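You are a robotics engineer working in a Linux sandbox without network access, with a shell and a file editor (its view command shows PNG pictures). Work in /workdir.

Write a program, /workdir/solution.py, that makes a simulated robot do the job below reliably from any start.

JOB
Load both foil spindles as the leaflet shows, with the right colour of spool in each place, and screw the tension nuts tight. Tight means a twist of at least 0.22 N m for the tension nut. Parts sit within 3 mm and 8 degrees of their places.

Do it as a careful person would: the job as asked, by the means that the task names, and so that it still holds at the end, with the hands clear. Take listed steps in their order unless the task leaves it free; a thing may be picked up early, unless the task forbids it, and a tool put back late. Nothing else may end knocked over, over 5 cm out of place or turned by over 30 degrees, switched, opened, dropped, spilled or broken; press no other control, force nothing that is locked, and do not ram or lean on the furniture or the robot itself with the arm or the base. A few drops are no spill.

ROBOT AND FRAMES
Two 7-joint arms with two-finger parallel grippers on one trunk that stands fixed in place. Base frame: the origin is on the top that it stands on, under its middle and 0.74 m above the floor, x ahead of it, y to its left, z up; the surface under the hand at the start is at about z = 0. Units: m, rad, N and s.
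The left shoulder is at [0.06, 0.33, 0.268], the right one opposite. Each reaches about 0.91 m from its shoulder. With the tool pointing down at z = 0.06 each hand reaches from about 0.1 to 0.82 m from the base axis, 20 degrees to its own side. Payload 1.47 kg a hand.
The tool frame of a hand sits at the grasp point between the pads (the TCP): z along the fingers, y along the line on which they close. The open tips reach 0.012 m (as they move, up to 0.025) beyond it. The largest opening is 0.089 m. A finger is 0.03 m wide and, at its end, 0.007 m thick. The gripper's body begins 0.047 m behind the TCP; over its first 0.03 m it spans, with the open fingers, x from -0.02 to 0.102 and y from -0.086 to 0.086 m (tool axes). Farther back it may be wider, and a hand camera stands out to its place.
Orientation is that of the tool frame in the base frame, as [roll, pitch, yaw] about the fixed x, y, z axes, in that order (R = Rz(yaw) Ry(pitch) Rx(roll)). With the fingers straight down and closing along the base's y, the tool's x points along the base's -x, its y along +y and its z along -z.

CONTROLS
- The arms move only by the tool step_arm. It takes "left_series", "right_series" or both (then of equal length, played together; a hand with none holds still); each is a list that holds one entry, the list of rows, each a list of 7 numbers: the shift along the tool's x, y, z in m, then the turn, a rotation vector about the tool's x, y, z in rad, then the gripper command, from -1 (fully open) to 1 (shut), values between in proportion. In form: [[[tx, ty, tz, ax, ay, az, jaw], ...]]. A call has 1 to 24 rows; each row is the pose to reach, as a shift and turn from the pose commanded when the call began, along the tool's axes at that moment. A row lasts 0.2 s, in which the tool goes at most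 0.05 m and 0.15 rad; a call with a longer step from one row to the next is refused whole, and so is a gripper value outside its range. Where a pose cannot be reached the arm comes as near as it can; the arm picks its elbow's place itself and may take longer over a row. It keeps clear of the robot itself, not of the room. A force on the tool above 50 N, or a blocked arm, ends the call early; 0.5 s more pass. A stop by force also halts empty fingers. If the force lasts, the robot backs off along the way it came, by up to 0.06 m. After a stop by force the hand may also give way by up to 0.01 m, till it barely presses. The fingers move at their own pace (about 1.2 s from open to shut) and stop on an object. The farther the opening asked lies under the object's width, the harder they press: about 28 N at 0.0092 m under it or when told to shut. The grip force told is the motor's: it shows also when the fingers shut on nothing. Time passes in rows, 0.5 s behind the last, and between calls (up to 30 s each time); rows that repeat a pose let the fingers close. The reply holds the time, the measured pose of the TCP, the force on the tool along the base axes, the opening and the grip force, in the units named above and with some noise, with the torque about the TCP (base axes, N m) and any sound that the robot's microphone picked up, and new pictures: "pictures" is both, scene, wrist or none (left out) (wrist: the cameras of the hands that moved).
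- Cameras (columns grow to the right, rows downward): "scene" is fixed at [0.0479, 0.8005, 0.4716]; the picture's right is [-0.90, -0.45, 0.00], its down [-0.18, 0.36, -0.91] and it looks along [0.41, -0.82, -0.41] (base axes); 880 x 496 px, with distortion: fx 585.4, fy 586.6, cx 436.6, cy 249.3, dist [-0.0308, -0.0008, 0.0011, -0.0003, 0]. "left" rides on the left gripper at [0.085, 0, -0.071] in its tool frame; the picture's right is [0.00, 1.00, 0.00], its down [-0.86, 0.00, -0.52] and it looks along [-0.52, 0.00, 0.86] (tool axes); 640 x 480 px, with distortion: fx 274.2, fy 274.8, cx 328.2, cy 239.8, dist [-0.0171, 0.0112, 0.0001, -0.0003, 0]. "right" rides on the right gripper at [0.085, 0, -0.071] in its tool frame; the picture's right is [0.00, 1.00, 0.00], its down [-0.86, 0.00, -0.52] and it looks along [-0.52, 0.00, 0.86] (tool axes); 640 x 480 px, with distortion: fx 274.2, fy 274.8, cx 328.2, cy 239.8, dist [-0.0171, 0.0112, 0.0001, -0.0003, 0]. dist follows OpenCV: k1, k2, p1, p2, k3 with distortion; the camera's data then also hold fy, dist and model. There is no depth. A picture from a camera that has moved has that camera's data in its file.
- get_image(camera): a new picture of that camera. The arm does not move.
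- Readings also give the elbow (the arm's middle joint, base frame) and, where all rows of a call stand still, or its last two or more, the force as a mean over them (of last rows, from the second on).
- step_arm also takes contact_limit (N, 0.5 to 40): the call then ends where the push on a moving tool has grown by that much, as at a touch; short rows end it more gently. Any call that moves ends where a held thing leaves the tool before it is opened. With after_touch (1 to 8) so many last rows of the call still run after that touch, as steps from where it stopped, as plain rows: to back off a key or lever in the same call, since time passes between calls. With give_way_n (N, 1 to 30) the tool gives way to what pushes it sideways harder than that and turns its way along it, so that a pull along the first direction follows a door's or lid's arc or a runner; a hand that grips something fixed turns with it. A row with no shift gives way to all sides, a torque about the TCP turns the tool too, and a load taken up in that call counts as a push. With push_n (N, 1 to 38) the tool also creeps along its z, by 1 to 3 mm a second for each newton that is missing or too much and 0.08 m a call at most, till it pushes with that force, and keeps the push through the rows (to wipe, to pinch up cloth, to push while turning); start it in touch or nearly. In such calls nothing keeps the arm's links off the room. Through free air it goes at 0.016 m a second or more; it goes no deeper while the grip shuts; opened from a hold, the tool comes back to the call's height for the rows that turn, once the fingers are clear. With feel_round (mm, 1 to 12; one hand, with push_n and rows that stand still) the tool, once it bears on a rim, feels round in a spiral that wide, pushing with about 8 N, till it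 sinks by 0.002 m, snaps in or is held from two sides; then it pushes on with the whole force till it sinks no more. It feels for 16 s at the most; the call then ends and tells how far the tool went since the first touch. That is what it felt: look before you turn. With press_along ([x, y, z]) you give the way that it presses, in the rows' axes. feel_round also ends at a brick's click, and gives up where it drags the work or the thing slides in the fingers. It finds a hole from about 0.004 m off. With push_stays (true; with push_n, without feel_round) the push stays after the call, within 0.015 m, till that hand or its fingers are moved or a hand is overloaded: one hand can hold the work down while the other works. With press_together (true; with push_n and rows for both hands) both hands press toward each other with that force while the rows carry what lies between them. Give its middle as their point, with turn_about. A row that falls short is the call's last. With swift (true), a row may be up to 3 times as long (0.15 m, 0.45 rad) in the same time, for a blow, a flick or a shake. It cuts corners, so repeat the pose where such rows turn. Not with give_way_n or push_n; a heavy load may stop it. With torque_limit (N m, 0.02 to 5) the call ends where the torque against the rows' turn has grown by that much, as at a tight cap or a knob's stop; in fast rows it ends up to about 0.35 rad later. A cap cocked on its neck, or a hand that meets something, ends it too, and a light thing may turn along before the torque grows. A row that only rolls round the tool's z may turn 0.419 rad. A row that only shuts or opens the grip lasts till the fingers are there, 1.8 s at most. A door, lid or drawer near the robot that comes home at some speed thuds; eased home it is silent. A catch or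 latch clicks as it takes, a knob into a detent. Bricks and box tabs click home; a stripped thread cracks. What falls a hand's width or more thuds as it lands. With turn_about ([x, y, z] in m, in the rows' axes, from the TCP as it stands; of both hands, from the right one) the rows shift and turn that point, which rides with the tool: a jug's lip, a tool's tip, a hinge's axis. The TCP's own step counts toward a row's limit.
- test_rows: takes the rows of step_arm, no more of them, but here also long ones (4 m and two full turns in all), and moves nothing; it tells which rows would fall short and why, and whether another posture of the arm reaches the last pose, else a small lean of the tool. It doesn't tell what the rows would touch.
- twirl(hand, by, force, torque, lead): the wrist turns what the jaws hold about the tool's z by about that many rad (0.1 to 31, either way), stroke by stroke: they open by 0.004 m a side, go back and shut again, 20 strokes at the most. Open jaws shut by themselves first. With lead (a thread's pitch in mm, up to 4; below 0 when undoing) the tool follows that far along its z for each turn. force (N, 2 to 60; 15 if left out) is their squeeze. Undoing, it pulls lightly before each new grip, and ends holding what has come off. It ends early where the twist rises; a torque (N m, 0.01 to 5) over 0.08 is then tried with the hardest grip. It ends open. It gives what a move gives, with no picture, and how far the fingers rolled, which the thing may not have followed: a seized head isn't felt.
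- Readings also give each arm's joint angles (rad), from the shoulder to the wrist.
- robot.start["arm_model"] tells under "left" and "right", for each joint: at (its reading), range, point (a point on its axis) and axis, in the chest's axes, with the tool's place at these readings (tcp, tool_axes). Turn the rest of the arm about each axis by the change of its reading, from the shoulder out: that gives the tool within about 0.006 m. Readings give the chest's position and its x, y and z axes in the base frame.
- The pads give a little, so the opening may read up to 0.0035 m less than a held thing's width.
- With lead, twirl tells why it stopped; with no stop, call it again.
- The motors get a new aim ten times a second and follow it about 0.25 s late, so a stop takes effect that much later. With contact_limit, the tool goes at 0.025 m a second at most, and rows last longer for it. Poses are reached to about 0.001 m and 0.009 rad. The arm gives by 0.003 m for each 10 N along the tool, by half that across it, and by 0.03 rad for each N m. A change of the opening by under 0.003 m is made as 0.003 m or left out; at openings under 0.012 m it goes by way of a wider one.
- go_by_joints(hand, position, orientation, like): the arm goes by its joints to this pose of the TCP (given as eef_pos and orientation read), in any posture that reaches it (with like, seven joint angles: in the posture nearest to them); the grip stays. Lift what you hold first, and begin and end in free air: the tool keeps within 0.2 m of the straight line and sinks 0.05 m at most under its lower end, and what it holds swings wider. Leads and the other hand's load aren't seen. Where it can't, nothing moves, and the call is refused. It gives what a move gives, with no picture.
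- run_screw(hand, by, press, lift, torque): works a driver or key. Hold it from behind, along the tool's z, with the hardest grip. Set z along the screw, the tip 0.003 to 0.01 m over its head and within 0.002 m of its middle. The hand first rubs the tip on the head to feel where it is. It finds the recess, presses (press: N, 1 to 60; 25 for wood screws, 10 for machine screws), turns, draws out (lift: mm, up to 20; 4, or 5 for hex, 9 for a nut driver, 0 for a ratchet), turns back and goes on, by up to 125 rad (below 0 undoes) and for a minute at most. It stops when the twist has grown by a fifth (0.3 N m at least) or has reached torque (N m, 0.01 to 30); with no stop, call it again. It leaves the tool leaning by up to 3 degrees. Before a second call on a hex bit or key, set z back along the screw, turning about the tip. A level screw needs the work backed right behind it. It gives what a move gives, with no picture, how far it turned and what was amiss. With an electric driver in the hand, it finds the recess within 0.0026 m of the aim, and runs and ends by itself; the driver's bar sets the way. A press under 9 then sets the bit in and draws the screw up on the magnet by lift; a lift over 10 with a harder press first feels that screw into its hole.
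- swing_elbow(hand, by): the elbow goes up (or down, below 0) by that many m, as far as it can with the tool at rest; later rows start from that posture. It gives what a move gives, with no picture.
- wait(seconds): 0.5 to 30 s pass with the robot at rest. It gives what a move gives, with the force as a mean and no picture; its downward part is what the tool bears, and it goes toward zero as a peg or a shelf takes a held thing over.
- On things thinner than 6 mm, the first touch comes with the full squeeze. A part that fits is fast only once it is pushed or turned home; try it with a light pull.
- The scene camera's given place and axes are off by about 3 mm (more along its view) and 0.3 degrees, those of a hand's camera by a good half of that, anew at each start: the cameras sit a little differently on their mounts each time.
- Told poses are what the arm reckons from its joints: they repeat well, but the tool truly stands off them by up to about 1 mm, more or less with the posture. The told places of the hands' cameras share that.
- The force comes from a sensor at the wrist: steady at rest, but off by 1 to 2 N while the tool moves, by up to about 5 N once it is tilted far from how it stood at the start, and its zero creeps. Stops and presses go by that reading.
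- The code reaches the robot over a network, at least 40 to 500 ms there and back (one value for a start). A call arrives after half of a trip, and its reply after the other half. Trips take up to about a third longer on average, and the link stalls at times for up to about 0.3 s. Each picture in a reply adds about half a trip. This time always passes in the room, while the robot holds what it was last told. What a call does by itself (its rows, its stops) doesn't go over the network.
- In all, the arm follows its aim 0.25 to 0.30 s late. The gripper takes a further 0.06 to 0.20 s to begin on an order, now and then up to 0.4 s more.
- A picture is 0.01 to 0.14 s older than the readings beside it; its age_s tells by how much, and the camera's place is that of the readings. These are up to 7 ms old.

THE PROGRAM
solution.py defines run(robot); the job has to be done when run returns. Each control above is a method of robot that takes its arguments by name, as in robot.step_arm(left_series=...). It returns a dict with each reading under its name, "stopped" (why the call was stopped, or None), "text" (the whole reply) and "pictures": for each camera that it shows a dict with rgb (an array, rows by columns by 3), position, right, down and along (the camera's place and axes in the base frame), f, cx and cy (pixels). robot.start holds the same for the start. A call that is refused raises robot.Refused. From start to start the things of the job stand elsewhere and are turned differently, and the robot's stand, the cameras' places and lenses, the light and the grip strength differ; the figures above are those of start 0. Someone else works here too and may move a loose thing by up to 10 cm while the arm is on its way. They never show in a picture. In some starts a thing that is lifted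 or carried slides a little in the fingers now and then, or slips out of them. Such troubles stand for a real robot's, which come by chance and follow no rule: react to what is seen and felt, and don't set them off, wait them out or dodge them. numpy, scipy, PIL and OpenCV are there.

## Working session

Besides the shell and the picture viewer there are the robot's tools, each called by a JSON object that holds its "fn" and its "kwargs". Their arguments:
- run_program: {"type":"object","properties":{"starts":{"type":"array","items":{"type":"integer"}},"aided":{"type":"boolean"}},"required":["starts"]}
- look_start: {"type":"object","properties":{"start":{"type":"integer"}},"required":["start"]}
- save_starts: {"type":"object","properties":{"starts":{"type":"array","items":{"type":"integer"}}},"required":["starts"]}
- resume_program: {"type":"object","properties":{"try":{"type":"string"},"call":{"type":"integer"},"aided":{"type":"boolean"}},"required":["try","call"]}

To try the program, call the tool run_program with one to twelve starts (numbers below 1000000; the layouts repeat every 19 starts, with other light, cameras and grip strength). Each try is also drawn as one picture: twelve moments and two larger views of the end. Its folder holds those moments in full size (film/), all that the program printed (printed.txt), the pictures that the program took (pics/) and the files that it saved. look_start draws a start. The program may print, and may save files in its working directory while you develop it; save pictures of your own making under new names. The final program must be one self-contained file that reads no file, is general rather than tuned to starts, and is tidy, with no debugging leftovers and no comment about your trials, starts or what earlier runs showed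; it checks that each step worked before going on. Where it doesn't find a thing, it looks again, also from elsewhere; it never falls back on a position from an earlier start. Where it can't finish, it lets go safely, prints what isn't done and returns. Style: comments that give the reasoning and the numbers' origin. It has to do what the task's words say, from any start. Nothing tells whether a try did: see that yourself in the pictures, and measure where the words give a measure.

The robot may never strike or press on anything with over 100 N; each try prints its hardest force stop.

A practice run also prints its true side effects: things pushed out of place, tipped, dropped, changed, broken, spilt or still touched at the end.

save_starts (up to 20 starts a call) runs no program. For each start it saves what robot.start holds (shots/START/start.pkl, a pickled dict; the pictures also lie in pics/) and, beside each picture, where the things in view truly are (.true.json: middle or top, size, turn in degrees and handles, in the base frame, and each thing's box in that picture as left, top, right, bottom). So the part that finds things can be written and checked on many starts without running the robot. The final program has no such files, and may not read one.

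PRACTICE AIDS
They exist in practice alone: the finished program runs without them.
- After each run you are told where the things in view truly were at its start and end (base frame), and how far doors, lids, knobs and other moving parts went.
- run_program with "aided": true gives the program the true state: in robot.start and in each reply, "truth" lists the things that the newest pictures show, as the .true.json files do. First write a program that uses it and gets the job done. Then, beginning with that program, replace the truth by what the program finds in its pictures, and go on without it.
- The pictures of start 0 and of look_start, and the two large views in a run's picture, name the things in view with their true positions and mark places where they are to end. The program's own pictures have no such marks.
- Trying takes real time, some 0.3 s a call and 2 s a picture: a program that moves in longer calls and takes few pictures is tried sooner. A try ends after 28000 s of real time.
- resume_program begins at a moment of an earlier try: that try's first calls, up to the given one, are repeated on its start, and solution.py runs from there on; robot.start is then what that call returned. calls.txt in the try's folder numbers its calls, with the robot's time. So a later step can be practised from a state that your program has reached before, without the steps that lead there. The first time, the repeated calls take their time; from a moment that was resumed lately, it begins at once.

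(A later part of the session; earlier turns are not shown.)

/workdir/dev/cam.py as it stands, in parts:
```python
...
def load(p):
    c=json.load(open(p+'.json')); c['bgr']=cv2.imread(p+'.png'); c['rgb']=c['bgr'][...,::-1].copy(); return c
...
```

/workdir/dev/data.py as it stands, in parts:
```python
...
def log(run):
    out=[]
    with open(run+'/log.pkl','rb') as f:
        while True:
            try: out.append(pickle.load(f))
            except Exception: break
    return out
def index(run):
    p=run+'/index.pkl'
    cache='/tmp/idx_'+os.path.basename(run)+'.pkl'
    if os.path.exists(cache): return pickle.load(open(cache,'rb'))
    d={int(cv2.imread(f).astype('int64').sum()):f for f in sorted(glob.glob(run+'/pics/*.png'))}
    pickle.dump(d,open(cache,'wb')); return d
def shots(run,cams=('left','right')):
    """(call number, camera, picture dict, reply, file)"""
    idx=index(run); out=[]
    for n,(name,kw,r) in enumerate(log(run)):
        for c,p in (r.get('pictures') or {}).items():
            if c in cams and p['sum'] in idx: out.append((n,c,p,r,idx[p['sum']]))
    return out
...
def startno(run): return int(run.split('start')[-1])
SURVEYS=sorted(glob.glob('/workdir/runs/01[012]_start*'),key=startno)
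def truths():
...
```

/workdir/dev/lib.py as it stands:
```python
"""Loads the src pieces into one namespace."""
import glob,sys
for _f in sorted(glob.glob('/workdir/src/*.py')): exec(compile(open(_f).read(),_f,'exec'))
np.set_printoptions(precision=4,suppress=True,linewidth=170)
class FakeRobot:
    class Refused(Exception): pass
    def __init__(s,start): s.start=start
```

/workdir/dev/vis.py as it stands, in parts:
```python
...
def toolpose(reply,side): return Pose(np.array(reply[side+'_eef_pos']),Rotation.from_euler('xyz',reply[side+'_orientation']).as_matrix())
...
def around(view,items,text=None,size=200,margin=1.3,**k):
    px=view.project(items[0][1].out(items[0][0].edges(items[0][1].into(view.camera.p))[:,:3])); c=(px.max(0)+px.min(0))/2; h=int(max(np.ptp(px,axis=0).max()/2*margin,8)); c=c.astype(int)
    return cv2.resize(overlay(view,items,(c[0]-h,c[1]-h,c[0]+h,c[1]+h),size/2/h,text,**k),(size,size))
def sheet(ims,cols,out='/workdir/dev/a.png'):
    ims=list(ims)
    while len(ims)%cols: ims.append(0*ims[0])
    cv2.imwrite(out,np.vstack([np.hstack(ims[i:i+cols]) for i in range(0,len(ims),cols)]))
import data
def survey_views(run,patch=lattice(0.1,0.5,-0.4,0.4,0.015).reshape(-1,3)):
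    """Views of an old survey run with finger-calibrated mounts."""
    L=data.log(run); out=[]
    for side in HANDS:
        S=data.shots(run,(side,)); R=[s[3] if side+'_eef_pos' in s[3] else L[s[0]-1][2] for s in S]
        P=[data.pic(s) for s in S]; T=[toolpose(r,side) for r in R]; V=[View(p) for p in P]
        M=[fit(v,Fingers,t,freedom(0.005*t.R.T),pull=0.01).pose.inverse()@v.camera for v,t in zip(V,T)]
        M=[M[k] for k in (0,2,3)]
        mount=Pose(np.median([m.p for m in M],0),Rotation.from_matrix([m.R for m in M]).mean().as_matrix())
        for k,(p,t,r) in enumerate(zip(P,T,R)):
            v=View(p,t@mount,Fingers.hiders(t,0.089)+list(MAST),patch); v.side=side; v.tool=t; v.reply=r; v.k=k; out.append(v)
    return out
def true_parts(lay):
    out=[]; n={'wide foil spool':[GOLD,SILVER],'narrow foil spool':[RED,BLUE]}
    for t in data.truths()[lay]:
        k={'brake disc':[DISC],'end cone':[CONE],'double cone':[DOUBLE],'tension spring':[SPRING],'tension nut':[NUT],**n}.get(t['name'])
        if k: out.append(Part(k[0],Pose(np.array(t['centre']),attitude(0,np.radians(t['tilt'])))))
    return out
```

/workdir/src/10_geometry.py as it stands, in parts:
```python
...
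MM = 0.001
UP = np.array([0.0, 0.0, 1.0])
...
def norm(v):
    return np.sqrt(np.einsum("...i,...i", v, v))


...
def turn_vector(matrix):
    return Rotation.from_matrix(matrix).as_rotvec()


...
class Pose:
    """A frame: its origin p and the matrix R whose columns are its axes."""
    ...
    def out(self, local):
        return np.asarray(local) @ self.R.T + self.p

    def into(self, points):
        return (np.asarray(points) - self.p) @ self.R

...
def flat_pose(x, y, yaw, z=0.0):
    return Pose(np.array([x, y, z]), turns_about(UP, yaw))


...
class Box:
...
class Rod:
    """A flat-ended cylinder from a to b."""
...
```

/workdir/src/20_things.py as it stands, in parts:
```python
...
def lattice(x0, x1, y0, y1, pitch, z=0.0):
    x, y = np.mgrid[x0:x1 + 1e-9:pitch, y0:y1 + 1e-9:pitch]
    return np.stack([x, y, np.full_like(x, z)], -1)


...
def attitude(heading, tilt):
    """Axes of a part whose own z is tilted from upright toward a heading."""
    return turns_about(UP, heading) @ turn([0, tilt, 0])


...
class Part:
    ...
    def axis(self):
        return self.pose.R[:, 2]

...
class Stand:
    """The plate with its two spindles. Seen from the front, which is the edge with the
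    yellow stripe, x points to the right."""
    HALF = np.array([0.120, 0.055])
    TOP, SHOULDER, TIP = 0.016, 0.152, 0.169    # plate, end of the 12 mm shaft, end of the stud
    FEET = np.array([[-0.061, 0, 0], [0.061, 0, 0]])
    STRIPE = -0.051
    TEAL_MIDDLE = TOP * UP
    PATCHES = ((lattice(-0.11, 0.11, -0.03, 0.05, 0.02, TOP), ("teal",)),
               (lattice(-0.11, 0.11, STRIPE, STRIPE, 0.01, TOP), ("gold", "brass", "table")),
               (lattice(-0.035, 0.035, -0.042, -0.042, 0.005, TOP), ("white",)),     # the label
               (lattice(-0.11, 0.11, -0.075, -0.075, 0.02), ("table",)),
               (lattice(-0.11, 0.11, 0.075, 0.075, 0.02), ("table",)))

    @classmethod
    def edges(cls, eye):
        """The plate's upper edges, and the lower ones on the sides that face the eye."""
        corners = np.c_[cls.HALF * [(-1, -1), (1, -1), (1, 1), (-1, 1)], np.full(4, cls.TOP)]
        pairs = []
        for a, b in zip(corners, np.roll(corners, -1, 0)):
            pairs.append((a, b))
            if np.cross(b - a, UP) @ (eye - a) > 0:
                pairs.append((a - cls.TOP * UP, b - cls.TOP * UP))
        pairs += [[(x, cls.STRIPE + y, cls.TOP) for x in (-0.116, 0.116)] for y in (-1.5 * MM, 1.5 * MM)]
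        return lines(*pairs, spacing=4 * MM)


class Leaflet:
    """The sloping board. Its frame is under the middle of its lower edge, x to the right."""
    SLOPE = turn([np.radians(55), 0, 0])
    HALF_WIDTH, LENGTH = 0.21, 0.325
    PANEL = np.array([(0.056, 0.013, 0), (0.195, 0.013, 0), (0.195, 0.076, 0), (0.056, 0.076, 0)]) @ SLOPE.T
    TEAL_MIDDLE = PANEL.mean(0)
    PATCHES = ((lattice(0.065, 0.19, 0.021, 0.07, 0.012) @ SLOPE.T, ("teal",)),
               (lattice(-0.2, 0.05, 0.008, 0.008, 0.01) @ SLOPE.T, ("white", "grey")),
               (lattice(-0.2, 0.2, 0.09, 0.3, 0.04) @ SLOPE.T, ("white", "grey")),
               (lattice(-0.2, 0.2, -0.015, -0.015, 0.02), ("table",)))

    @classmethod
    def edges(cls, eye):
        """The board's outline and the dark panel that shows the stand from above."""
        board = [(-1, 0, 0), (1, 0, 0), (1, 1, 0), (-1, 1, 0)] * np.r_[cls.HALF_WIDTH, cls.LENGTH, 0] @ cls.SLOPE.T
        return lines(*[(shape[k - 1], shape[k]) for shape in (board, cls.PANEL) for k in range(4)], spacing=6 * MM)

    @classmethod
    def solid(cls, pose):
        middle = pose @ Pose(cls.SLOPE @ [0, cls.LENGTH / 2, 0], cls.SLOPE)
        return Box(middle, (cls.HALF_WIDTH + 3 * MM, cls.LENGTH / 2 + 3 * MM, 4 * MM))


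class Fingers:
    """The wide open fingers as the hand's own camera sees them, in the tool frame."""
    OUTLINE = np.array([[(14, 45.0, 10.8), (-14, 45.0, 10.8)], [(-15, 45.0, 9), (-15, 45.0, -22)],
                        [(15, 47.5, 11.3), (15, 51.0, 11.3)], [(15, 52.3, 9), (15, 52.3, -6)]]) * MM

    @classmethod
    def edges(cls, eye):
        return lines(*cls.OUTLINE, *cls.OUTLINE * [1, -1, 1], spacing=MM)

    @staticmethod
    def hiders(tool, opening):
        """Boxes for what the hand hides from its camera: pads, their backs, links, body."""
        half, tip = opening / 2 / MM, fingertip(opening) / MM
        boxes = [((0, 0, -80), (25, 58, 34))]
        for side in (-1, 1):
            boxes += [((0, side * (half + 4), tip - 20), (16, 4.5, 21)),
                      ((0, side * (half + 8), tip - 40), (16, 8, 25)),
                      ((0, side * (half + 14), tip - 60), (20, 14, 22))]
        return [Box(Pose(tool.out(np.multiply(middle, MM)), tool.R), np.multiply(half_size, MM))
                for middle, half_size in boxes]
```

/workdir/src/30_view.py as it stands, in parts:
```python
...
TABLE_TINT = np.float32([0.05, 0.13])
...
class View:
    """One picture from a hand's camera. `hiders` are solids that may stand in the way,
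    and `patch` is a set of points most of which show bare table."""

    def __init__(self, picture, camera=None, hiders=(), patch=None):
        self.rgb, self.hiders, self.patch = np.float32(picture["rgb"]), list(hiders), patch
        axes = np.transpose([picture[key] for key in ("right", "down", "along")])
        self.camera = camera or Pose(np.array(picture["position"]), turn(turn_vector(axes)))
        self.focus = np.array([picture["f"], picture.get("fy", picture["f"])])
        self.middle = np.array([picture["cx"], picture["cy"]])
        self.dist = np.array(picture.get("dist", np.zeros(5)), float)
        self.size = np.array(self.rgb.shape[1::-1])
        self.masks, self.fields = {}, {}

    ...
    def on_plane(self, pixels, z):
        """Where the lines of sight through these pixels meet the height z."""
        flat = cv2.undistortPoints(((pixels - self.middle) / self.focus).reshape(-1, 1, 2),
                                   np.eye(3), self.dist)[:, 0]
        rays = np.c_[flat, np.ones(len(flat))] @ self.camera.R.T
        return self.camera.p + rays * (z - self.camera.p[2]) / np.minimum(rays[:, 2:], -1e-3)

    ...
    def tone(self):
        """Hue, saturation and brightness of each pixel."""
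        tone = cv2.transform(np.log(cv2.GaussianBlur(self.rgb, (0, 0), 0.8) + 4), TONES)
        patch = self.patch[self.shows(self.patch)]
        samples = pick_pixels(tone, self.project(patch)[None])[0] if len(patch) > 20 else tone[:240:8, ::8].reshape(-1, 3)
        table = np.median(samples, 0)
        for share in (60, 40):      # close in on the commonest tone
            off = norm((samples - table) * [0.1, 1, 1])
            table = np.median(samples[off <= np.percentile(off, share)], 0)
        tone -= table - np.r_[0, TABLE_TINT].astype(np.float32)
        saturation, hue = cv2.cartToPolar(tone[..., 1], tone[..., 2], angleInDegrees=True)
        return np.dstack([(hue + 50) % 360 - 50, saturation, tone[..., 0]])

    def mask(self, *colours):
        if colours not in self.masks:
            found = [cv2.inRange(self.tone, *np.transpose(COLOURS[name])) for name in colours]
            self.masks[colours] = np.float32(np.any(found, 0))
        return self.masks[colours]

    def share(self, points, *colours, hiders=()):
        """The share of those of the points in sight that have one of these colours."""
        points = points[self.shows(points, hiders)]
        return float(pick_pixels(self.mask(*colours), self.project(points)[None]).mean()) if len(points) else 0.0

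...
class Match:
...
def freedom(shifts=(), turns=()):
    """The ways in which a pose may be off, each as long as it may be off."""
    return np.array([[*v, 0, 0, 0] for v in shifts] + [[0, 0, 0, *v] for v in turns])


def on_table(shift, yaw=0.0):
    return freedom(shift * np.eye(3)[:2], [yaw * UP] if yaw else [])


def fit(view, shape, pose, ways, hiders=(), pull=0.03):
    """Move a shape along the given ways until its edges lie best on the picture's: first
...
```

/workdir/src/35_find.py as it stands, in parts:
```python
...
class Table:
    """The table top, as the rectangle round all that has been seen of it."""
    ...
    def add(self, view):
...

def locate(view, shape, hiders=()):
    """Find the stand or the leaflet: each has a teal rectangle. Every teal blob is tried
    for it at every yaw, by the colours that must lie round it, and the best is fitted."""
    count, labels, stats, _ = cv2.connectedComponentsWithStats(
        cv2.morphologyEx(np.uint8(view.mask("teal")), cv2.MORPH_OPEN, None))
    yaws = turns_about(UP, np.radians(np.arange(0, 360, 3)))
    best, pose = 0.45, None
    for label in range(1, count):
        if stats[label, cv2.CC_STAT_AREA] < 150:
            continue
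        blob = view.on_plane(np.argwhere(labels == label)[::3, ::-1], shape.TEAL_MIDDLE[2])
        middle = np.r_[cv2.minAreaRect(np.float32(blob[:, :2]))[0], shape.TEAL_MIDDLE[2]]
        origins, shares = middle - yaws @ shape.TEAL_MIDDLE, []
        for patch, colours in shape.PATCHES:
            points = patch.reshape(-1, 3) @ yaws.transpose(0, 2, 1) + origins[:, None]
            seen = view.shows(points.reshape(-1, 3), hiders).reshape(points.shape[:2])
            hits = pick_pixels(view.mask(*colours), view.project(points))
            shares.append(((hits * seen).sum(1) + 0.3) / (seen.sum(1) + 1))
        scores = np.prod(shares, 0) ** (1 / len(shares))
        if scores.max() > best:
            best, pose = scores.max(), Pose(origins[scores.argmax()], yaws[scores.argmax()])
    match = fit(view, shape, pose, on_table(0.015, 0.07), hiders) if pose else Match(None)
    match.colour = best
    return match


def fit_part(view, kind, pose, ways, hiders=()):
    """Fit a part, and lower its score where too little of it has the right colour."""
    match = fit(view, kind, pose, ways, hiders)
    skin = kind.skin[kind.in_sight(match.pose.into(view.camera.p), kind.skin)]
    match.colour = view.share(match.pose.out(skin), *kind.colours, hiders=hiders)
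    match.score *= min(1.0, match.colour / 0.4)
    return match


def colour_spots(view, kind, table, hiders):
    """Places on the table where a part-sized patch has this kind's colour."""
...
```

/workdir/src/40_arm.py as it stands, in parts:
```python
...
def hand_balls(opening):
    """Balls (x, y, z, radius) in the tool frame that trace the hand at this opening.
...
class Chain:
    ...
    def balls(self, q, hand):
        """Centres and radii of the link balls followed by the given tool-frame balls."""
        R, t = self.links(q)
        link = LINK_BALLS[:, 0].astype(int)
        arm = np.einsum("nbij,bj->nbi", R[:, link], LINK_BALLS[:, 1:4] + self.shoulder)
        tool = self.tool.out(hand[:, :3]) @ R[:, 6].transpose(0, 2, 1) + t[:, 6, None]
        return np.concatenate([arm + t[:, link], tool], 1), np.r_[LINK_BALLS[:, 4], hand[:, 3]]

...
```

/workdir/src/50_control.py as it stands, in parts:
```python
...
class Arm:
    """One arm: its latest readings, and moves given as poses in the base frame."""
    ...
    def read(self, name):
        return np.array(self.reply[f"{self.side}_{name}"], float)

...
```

```bash
cd /workdir/dev && cat > t11.py <<'EOF'
from vis import *
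from data import *
A=[];M=[];TM=[]
for r in SURVEYS:
    V=survey_views(r)
    for v in V:
        t=v.tone[450:475,220:420].reshape(-1,3); c=np.median(np.c_[t[:,1]*np.cos(np.radians(t[:,0])),t[:,1]*np.sin(np.radians(t[:,0])),t[:,2]],0); A.append(c)
        if v.k==0: M.append(v.tool.into(v.camera.p))
    for s in shots(r):
        if s[1]+'_eef_pos' in s[3]: TM.append(toolpose(s[3],s[1]).into(s[2]['position']))
A=np.array(A); print(np.percentile(A,[0,1,5,50,95,99,100],axis=0)); M=np.array(M)*1e3; print(M.mean(0),M.std(0),np.mean(TM,0)*1e3)
import cam,glob
for f in sorted(glob.glob('/workdir/runs/005_start2/pics/*_left.png')):
    im=np.log(cam.load(f[:-4])['rgb'][450:475,220:420].reshape(-1,3)+4.)@TONES.T; print(np.median(im,0).round(2),end='')
EOF
python3 t11.py
```

```text
[[-0.0274 -0.0354 -0.1286]
 [-0.0177 -0.0306 -0.0859]
 [-0.0129 -0.0213 -0.0421]
 [ 0.0047  0.0118  0.1869]
 [ 0.0146  0.047   0.4572]
 [ 0.0195  0.0639  0.5461]
 [ 0.0376  0.0885  0.6868]]
[ 85.479    0.3223 -71.6112] [1.313  0.9996 1.6126] [ 85.1252   0.0395 -71.237 ]
[ 5.26 -0.05 -0.04][ 5.16 -0.05 -0.03][ 5.47 -0.05 -0.04][ 5.42 -0.05 -0.04][ 5.37 -0.05 -0.04][ 5.35 -0.05 -0.05][ 5.43 -0.05 -0.04][ 5.31 -0.05 -0.04][ 5.29 -0.05 -0.04][ 5.17 -0.04 -0.03][ 5.2  -0.04 -0.04][ 4.95 -0.04 -0.04][ 5.27 -0.05 -0.04][ 5.09 -0.04 -0.03][ 5.16 -0.04 -0.03][ 5.07 -0.04 -0.03][ 5.21 -0.04 -0.03][ 5.04 -0.03 -0.01][ 5.03 -0.03 -0.01][ 5.01 -0.03 -0.01][ 5.16 -0.04 -0.02]
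```

```bash
cd /workdir && python3 - <<'EOF'
p='src/30_view.py'; s=open(p).read()
a=s.index('        patch = self.patch['); b=s.index('        tone -= table')
s=s[:a]+'''        # The gripper's white body, at the foot of the picture, tells roughly how the table
        # must look. The pixels that come near to that tell it exactly.
        table = np.median(tone[-30:-5, 220:-220].reshape(-1, 3), 0) + np.r_[-0.2, 0.9 * TABLE_TINT]
        samples = tone[:-60:6, ::6].reshape(-1, 3)
        for within in (0.06, 0.04, 0.04):
            near = samples[norm((samples - table) * [0.05, 1, 1]) < within]
            table = np.median(near, 0) if len(near) > 200 else table
'''+s[b:]
s=s.replace("tone -= table - np.r_[0, TABLE_TINT].astype(np.float32)","tone -= np.float32(table - np.r_[0, TABLE_TINT])")
s=s.replace('''`hiders` are solids that may stand in the way,
    and `patch` is a set of points most of which show bare table."""''','''`hiders` are solids that may stand in the way."""''')
s=s.replace("hiders=(), patch=None):","hiders=()):").replace("self.rgb, self.hiders, self.patch = np.float32(picture[\"rgb\"]), list(hiders), patch","self.rgb, self.hiders = np.float32(picture[\"rgb\"]), list(hiders)")
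s=s.replace('''np.array([picture["cx"], picture["cy"]])''','''np.array([picture["cx"], picture["cy"]]) - 0.5    # told from a pixel's corner''')
open(p,'w').write(s)
p='src/20_things.py'; s=open(p).read()
s=s.replace('''               (lattice(-0.11, 0.11, STRIPE, STRIPE, 0.01, TOP), ("gold", "brass", "table")),
               (lattice(-0.035, 0.035, -0.042, -0.042, 0.005, TOP), ("white",)),     # the label
''','''               (lattice(-0.11, 0.11, STRIPE, STRIPE, 0.01, TOP), ("gold", "brass", "green")),
               (lattice(-0.035, 0.035, -0.042, -0.042, 0.002, TOP), ("white", "grey")),     # the label
''')
a=s.index('    OUTLINE = '); b=s.index('    @classmethod',a)
s=s[:a]+'''    OUTLINE = np.array([[(14, 45, 11.1), (-14, 45, 11.1)], [(-15.3, 45, 9), (-15.3, 45, -22)],
                        [(14.7, 47.5, 11.6), (14.7, 51, 11.6)], [(14.7, 52.3, 9), (14.7, 52.3, -6)]]) * MM

'''+s[b:]
open(p,'w').write(s)
p='src/35_find.py'; s=open(p).read()
a=s.index('def locate('); b=s.index('def fit_part')
s=s[:a]+'''def fit_fixture(view, shape, pose, ways, hiders=()):
    """Fit the stand or the leaflet, and lower the score where a patch has a wrong colour."""
    match = fit(view, shape, pose, ways, hiders)
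    shares = [view.share(match.pose.out(patch.reshape(-1, 3)), *colours, hiders=hiders)
              for patch, colours in shape.PATCHES]
    match.colour = np.round(shares, 2)
    match.score *= min(1.0, np.mean(shares) / 0.7)
    return match


def locate(view, shape, hiders=()):
    """Find the stand or the leaflet. Each has a teal rectangle, whose long side is level:
    every teal blob of about its size is tried for it, both ways round."""
    count, labels, stats, _ = cv2.connectedComponentsWithStats(
        cv2.morphologyEx(np.uint8(view.mask("teal")), cv2.MORPH_OPEN, None))
    matches = [Match(None)]
    for label in np.flatnonzero(stats[:, cv2.CC_STAT_AREA] > 300)[1:]:
        blob = view.on_plane(np.argwhere(labels == label)[::3, ::-1], shape.TEAL_MIDDLE[2])
        (x, y), (long, short), angle = cv2.minAreaRect(np.float32(blob[:, :2]))
        if not 0.8 < max(long, short) / shape.TEAL_LENGTH < 1.6:
            continue
        for yaw in np.radians(angle + 90 * (short > long) + np.array([0, 180])):
            pose = flat_pose(x, y, yaw) @ flat_pose(*-shape.TEAL_MIDDLE[:2], 0)
            matches.append(fit_fixture(view, shape, pose, on_table(0.02, 0.08), hiders))
    return max(matches, key=lambda match: match.score)


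'''+s[b:]
open(p,'w').write(s)
p='src/20_things.py'; s=open(p).read()
s=s.replace("TEAL_MIDDLE = TOP * UP","TEAL_MIDDLE, TEAL_LENGTH = TOP * UP, 0.24").replace("TEAL_MIDDLE = PANEL.mean(0)","TEAL_MIDDLE, TEAL_LENGTH = PANEL.mean(0), 0.139")
open(p,'w').write(s)
p='dev/vis.py'; s=open(p).read()
s=s.replace(",patch=lattice(0.1,0.5,-0.4,0.4,0.015).reshape(-1,3)","").replace(",patch)",")")
open(p,'w').write(s)
EOF
cd dev && cat > t9.py <<'EOF'
from vis import *
from data import *
import time,pickle
T=truths(); W={}; C={'stand':[],'leaflet':[]}
for r in SURVEYS:
    V=survey_views(r); tb=Table(); t0=time.time(); lay=startno(r)%19
    for v in V: tb.add(v)
    t1=time.time(); print(startno(r),(2*tb.box.half[:2]).round(2),end=' ')
    W[r]=[tb.box]
    for shape,nm in ((Stand,'stand'),(Leaflet,'leaflet')):
        M=[locate(v,shape) for v in V]; b=max(M,key=lambda m:m.score*m.seen**.5); W[r].append(b.pose)
        tr=[t for t in T[lay] if nm in t['name']]
        c=b.pose.out([0,0.0965*(nm=='leaflet'),0]); ok=lambda m:m.pose and norm(m.pose.p-b.pose.p)<0.015 and abs(turn_vector(m.pose.R.T@b.pose.R)[2])<0.03
        C[nm]+=[m.colour for m in M if ok(m)]
        print('|',nm[0],'%.2f'%b.score,((c-tr[0]['centre'])[:2]*1e3).round(1) if tr else '',round(np.degrees(turn_vector(b.pose.R)[2])-tr[0]['yaw']) if tr else '',sum(bool(ok(m)) and m.score>0.4 for m in M),'bad',[(round(m.score,2),round(float(m.seen),2),round(norm(m.pose.p-b.pose.p)*1e3)) for m in M if not ok(m) and m.score>0.3],end=' ')
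    print()
for k in C: print(np.percentile(C[k],[0,10,50],axis=0))
print(t1-t0,time.time()-t1); pickle.dump({r:[(w[0].pose.p,w[0].pose.R,w[0].half)]+[(p.p,p.R) for p in w[1:]] for r,w in W.items()},open('worlds.pkl','wb'))
EOF
python3 t9.py | sed 's/np.float64//g'
```

```text
20 [0.78 1.22] | s 0.62 [-1.2  2.6] 0 4 bad [((0.33), 1.0, 10)] | l 0.58 [-0.   8.2] 0 5 bad [] 
21 [0.79 1.22] | s 0.59 [-0.4  0.8] 0 6 bad [] | l 0.62   5 bad [] 
22 [0.79 1.22] | s 0.60 [-0.5 -2.2] 0 4 bad [((0.36), 0.99, 12)] | l 0.53   5 bad [] 
23 [0.79 1.22] | s 0.66   5 bad [] | l 0.67   5 bad [((0.56), 0.4, 17)] 
24 [0.79 1.21] | s 0.61 [0.4 0.2] 1 5 bad [((0.34), 1.0, 5)] | l 0.69 [2.  4.9] 1 4 bad [] 
25 [0.79 1.22] | s 0.55 [ 1.2 -0.8] 0 3 bad [((0.32), 0.94, 5)] | l 0.59 [ 2.3 -0.6] 0 5 bad [((0.58), 0.39, 17)] 
26 [0.79 1.22] | s 0.59 [ 1.7 -0. ] 0 3 bad [((0.37), 1.0, 8)] | l 0.55   5 bad [] 
27 [0.79 1.22] | s 0.57   5 bad [] | l 0.70   5 bad [((0.55), 0.38, 11)] 
28 [0.79 1.21] | s 0.63   6 bad [] | l 0.62   3 bad [] 
29 [0.8  1.22] | s 0.65 [-0.3  0.2] 1 6 bad [] | l 0.77 [ 2.7 -4.1] 0 5 bad [] 
30 [0.79 1.21] | s 0.66 [-2.   0.8] 1 6 bad [] | l 0.65   4 bad [] 
31 [0.8  1.21] | s 0.63   5 bad [((0.5), 0.97, 9)] | l 0.69   4 bad [] 
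32 [0.79 1.21] | s 0.62   4 bad [] | l 0.75   6 bad [] 
33 [0.79 1.22] | s 0.61   5 bad [((0.35), 1.0, 8)] | l 0.67   4 bad [] 
34 [0.8  1.21] | s 0.66   6 bad [] | l 0.65   4 bad [(0.64, 0.46, 16), ((0.54), 0.34, 19)] 
35 [0.79 1.21] | s 0.63 [-0.3  2.7] 0 6 bad [] | l 0.63   4 bad [(0.52, 0.41, 11), ((0.63), 0.31, 21)] 
36 [0.79 1.22] | s 0.62 [-2.2  0.4] -1 3 bad [((0.33), 1.0, 6)] | l 0.59   5 bad [((0.32), 0.21, 390)] 
37 [0.79 1.22] | s 0.69   5 bad [] | l 0.66   4 bad [] 
38 [0.79 1.21] | s 0.61   5 bad [((0.51), 0.96, 4)] | l 0.57   5 bad [] 
39 [0.79 1.22] | s 0.65 [0.6 0.9] 0 4 bad [((0.33), 1.0, 12)] | l 0.54 [ 5.  -1.2] 0 5 bad [((0.34), 0.33, 460)] 
41 [0.79 1.22] | s 0.61 [-0.4  0.9] 0 3 bad [((0.38), 1.0, 6)] | l 0.55   4 bad [] 
43 [0.79 1.22] | s 0.69 [-1.5  1.2] 1 6 bad [] | l 0.73 [ 3.7 -4.1] 0 4 bad [] 
44 [0.79 1.21] | s 0.54 [ 1.3 -0.9] 0 4 bad [] | l 0.68 [ 3.1 -1.2] 0 5 bad [((0.56), 0.39, 16)] 
48 [0.79 1.21] | s 0.64 [0.5 1.4] 1 5 bad [] | l 0.68 [ 2.  -3.2] 0 3 bad [(0.34, 0.72, 21), (0.38, 0.69, 17)] 
49 [0.79 1.22] | s 0.58 [ 0.9 -2.5] 0 6 bad [] | l 0.67   3 bad [] 
54 [0.79 1.22] | s 0.64 [0.2 1.4] 0 6 bad [] | l 0.61   4 bad [(0.51, 0.41, 8), ((0.59), 0.31, 19)] 
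[[0.78  0.    0.    0.    0.   ]
 [0.94  0.71  0.214 0.758 0.85 ]
 [0.97  0.98  0.54  1.    1.   ]]
[[0.56  0.    0.69  0.54 ]
 [0.741 1.    0.851 0.881]
 [0.77  1.    0.925 1.   ]]
0.5049221515655518 0.5359952449798584
```

```bash
cd /workdir/dev && cat > t12.py <<'EOF'
from vis import *
from data import *
import time,pickle
W=pickle.load(open('worlds.pkl','rb')); rows=[]; t0=time.time(); nv=0
for r in SURVEYS:
    P=true_parts(startno(r)%19)
    if len(P)<16: continue
    V=survey_views(r); w=W[r]; table=Box(Pose(*w[0][:2]),w[0][2]); st=Pose(*w[1]); lf=Pose(*w[2])
    hid=[Leaflet.solid(lf)]+[Rod(np.array([.06,y,0]),np.array([.06,y,.27]),0.05) for y in (-.33,.33)]+[Rod(np.array([.06,y,0]),np.array([.06,y,.02]),0.066) for y in (-.33,.33)]
    for vi,v in enumerate(V):
        nv+=1
        for k in KINDS:
            for sp in colour_spots(v,k,table,hid):
                for tilt in (0,np.pi)[:2-k.two_way]:
                    m=fit_part(v,k,Pose(np.r_[sp[:2],k.height/2],attitude(0,tilt)),on_table(0.012),hid)
                    pi=min(range(16),key=lambda i:norm((P[i].pose.p-m.pose.p)[:2])); p=P[pi]; d=norm((p.pose.p-m.pose.p)[:2])
                    good=d<0.008 and np.allclose(p.kind.wall.max(0),k.wall.max(0)) and (k.two_way or p.axis@m.pose.R[:,2]>0)
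                    rows.append((startno(r),vi,k.name,int(tilt),m.score,m.colour,m.seen,m.length,norm(m.pose.p-v.camera.p),good,pi,p.kind.name+str(int(p.axis[2]<0)),d,*m.pose.p[:2]))
print((time.time()-t0)/nv,len(rows)/nv); pickle.dump(rows,open('rows.pkl','wb'))
EOF
python3 t12.py; cat > t13.py <<'EOF'
import pickle,numpy as np,collections
np.set_printoptions(precision=2,suppress=True,linewidth=170)
rows=[r for r in pickle.load(open('rows.pkl','rb')) if r[6]>0.8 and r[8]<0.65]
for key in sorted({(r[2],r[3]) for r in rows}):
    R=[r for r in rows if (r[2],r[3])==key]; g=[r for r in R if r[9]]; b=sorted([r for r in R if not r[9]],key=lambda r:-r[4])
    print(key,len(g),np.percentile([r[4] for r in g] or [0],[2,10,50]),'col',np.percentile([r[5] for r in g] or [0],[2,10,50]),'| bad',len(b),[('%.2f'%r[4],r[11] if r[12]<0.03 else 'none') for r in b[:3]],'none:',['%.2f'%r[4] for r in b if r[12]>0.03][:3])
best={}
for r in rows:
    if r[12]<0.03 and r[4]>best.get((r[0],r[1],r[10]),(0,)*5)[4]: best[(r[0],r[1],r[10])]=r
print(len(best),collections.Counter((r[11],r[2],r[3]) for r in best.values() if not r[9] and r[4]>0.3))
EOF
python3 t13.py
```

```text
0.42582763979832333 44.083333333333336
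('blue spool', 0) 36 [0.62 0.65 0.71] col [0.64 0.65 0.77] | bad 0 [] none: []
('brake disc', 0) 104 [0.58 0.6  0.63] col [0.67 0.71 0.83] | bad 59 [('0.35', 'red spool0'), ('0.35', 'red spool0'), ('0.33', 'red spool0')] none: ['0.19', '0.19', '0.19']
('double cone', 0) 83 [0.43 0.47 0.52] col [0.72 0.74 0.87] | bad 252 [('0.36', 'gold spool0'), ('0.34', 'gold spool0'), ('0.31', 'gold spool0')] none: ['0.31', '0.27', '0.23']
('end cone', 0) 92 [0.43 0.46 0.53] col [0.8  0.83 0.89] | bad 219 [('0.48', 'end cone1'), ('0.46', 'end cone1'), ('0.46', 'end cone1')] none: ['0.15', '0.15', '0.13']
('end cone', 3) 67 [0.55 0.59 0.65] col [0.62 0.69 0.86] | bad 232 [('0.71', 'end cone0'), ('0.68', 'end cone0'), ('0.67', 'end cone0')] none: ['0.19', '0.16', '0.14']
('gold spool', 0) 45 [0.54 0.6  0.67] col [0.67 0.73 0.87] | bad 1 [('0.20', 'gold spool0')] none: []
('red spool', 0) 49 [0.55 0.58 0.66] col [0.69 0.85 0.92] | bad 0 [] none: []
('silver spool', 0) 52 [0.51 0.53 0.56] col [0.62 0.62 0.65] | bad 344 [('0.31', 'double cone0'), ('0.29', 'double cone0'), ('0.28', 'end cone1')] none: ['0.24', '0.21', '0.20']
('tension nut', 0) 75 [0.48 0.52 0.58] col [0.42 0.61 0.8 ] | bad 442 [('0.44', 'double cone0'), ('0.43', 'double cone0'), ('0.43', 'double cone0')] none: ['0.29', '0.28', '0.28']
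('tension nut', 3) 0 [0. 0. 0.] col [0. 0. 0.] | bad 522 [('0.53', 'tension nut0'), ('0.53', 'tension nut0'), ('0.53', 'tension nut0')] none: ['0.37', '0.37', '0.33']
('tension spring', 0) 103 [0.39 0.5  0.61] col [0.78 0.91 0.98] | bad 0 [] none: []
735 Counter({('end cone0', 'end cone', 3): 16, ('double cone0', 'tension nut', 0): 2, ('gold spool0', 'double cone', 0): 1, ('end cone1', 'end cone', 0): 1, ('end cone1', 'end cone', 3): 1, ('tension nut0', 'double cone', 0): 1, ('double cone0', 'end cone', 3): 1})
```

```bash
cd /workdir/dev && cat > t14.py <<'EOF'
from vis import *
import cam,glob
P=true_parts(2)
for p in P:
    if p.kind is GOLD and p.pose.p[1]>0: p.kind=SILVER
    if p.kind is RED and p.pose.p[1]<0: p.kind=BLUE
P.append(Part(NUT,Pose(np.array([.364,-.398,.008]),np.eye(3))))
F=sorted(f for d in ('004','005','006','008') for f in glob.glob('/workdir/runs/%s_start2/pics/*.png'%d) if 'scene' not in f)
got={}
for f in F:
    v=View(cam.load(f[:-4]))
    for p in P:
        d=norm(p.pose.p-v.camera.p)
        if d>0.27: continue
        m=fit_part(v,p.kind,p.pose,freedom(0.006*np.eye(3)))
        if m.seen>0.99 and m.score>0.3: got.setdefault((p.kind.name,p.axis[2]>0),[]).append((d,v,p.kind,m))
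ims=[]
for k,L in sorted(got.items()):
    L.sort(key=lambda x:x[0])
    for d,v,kind,m in L[:1 if 'spool' in k[0] else 3]: ims.append(around(v,[(kind,m.pose)],'%s %.2f z%.1f'%(k[0],m.score,(m.pose.p[2]-kind.height/2)*1e3),300,1.2))
sheet(ims,6)
EOF
rm a.png; python3 t14.py
```

```text
(no output)
```

View /workdir/dev/a.png

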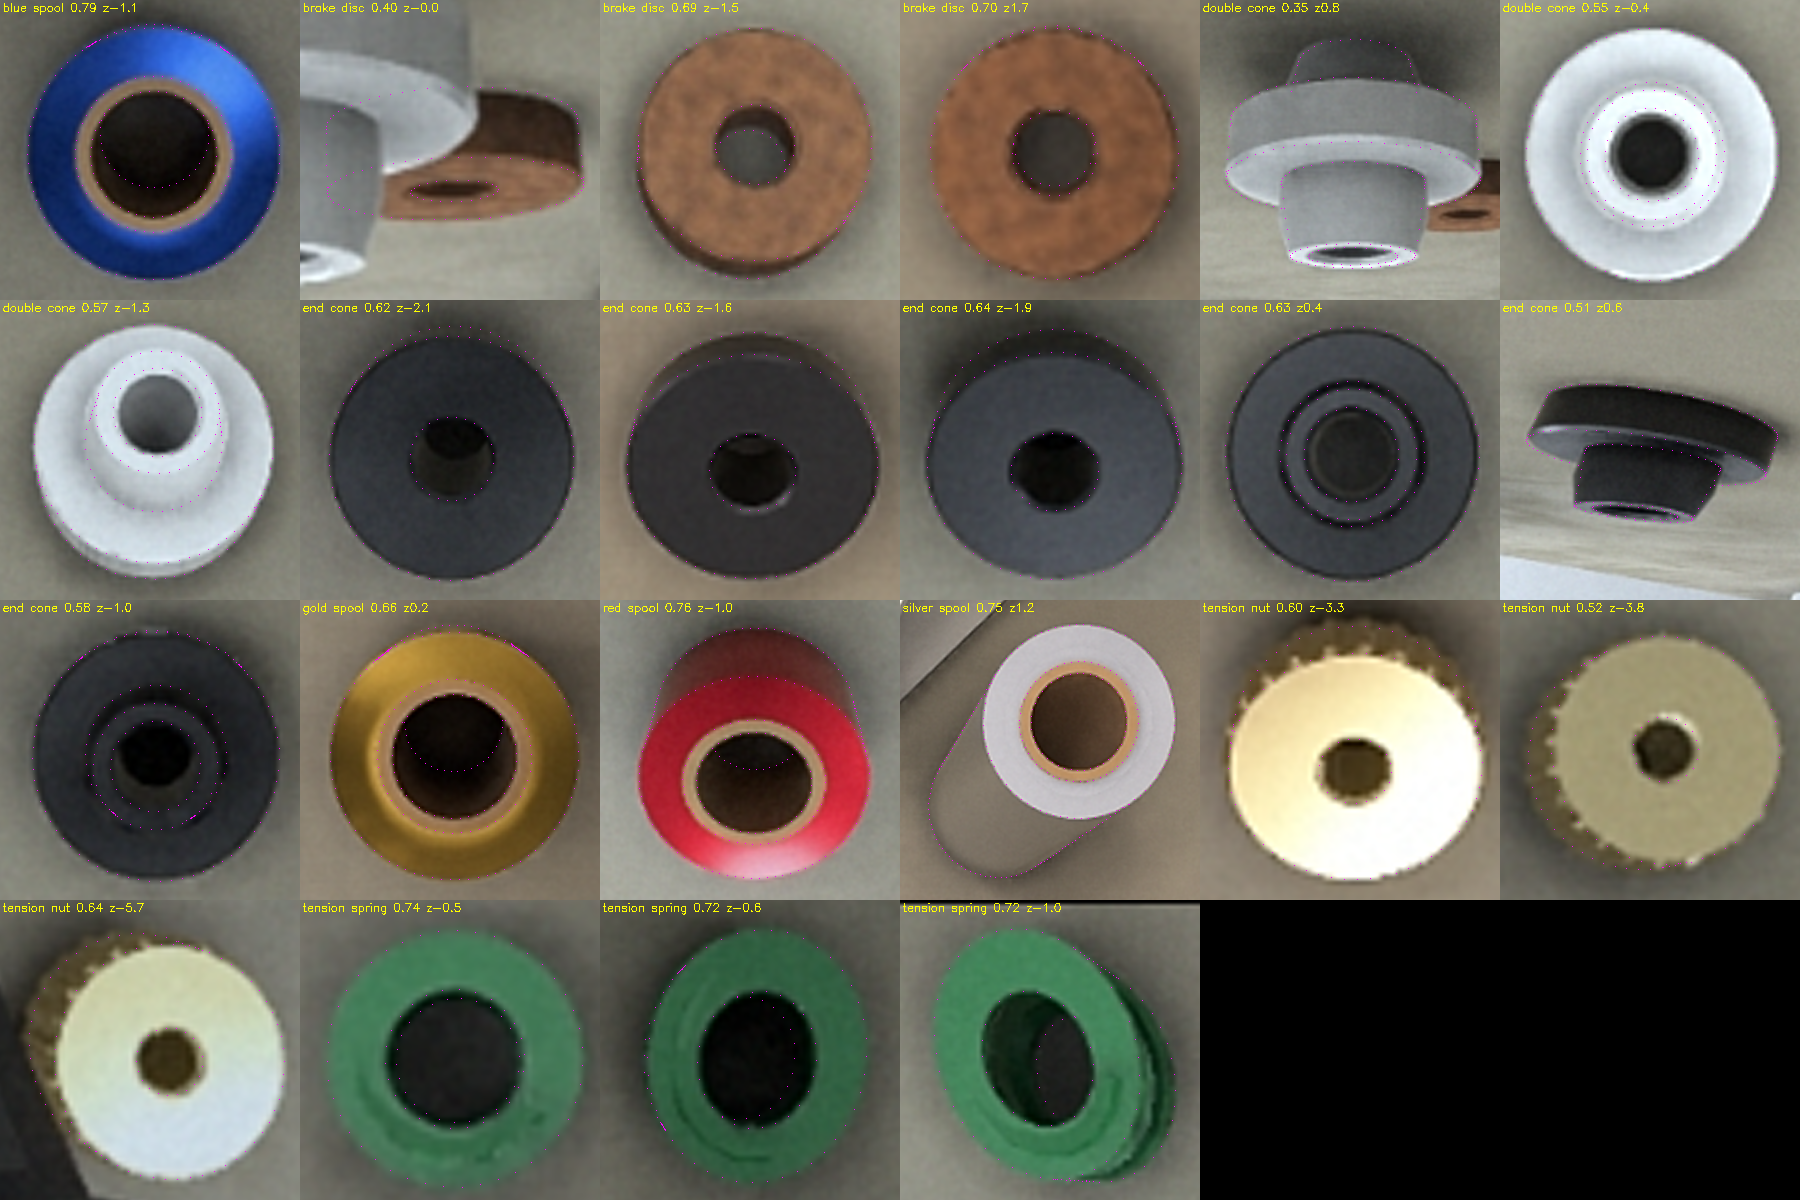

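```bash
cd /workdir/dev && cat > t13.py <<'EOF'
import pickle,numpy as np,collections
rows=[r for r in pickle.load(open('rows.pkl','rb')) if r[6]>0.8 and r[8]<0.65 and r[4]>0.38]
for base in (0,0.1,0.2,0.3):
  for pw in (1,0.5):
    best={}; allv={}; w=lambda r:(r[4]-base)*r[7]**pw
    for r in rows:
        for D,k in ((best,(r[0],r[1],r[10])),(allv,(r[0],r[10]))):
            if r[12]<0.03 and (k not in D or w(r)>w(D[k])): D[k]=r
    print(base,pw,len(best),dict(collections.Counter((r[11],r[2],r[3]) for r in best.values() if not r[9])),len(allv),dict(collections.Counter((r[11],r[2],r[3]) for r in allv.values() if not r[9])))
EOF
python3 t13.py; cat > t15.py <<'EOF'
from vis import *
from data import *
import pickle
W=pickle.load(open('worlds.pkl','rb'))
for r in SURVEYS:
    L=log(r); w=W[r][0]; wall=w[0][1]-w[2][1]-0.004
    if wall<-0.62 or startno(r)%19==10: continue
    arm=Arm(FakeRobot(L[0][2]),'right'); q=np.array(L[5][2]['right_joint angles']); C,R=arm.chain.balls(q[None],hand_balls(0.089)[:1])
    print(startno(r),'%.3f'%wall,bool(L[5][2]['stopped']),q[:4],((C[0,:7,1]-R[:7]-wall)*1e3).round())
EOF
python3 t15.py
```

```text
0 1 704 {('tension nut0', 'tension nut', 3): 17, ('end cone1', 'end cone', 0): 2, ('end cone1', 'end cone', 3): 1} 187 {('tension nut0', 'tension nut', 3): 12}
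0 0.5 704 {('end cone1', 'end cone', 0): 1, ('end cone1', 'end cone', 3): 1} 187 {}
0.1 1 704 {('end cone1', 'end cone', 0): 1, ('end cone1', 'end cone', 3): 1} 187 {}
0.1 0.5 704 {('end cone1', 'end cone', 0): 1, ('end cone0', 'end cone', 3): 1, ('end cone1', 'end cone', 3): 1} 187 {}
0.2 1 704 {('end cone1', 'end cone', 0): 1, ('end cone1', 'end cone', 3): 1} 187 {}
0.2 0.5 704 {('end cone1', 'end cone', 0): 1, ('end cone0', 'end cone', 3): 2, ('end cone1', 'end cone', 3): 1} 187 {}
0.3 1 704 {('end cone1', 'end cone', 0): 1, ('end cone0', 'end cone', 3): 1, ('end cone1', 'end cone', 3): 1} 187 {}
0.3 0.5 704 {('end cone1', 'end cone', 0): 1, ('end cone0', 'end cone', 3): 5, ('end cone1', 'end cone', 3): 1} 187 {}
20 -0.596 False [ 0.658 -0.815 -0.031  2.26 ] [121. 116.  52.  94. 174. 209. 208.]
24 -0.492 True [ 0.527 -0.531  0.106  2.053] [ 36.  49.   9.  60. 141. 175. 173.]
28 -0.540 True [ 1.213 -0.506 -0.642  2.224] [ 65.  59.  -4.  41. 125. 161. 164.]
30 -0.540 True [ 0.579 -0.801  0.014  2.255] [ 71.  70.  11.  54. 132. 165. 162.]
31 -0.543 True [ 0.651 -0.808 -0.023  2.26 ] [ 69.  65.   1.  44. 125. 159. 158.]
33 -0.596 False [ 0.661 -0.812 -0.035  2.258] [121. 116.  52.  94. 174. 209. 208.]
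37 -0.548 True [ 0.585 -0.805  0.014  2.258] [ 78.  77.  17.  60. 139. 172. 169.]
39 -0.596 False [ 0.66  -0.819 -0.031  2.262] [121. 116.  51.  93. 174. 208. 208.]
43 -0.492 True [ 0.555 -0.525  0.122  2.068] [ 36.  47.   8.  62. 146. 181. 182.]
49 -0.546 True [ 0.576 -0.808  0.026  2.262] [ 76.  76.  17.  60. 139. 172. 169.]
```

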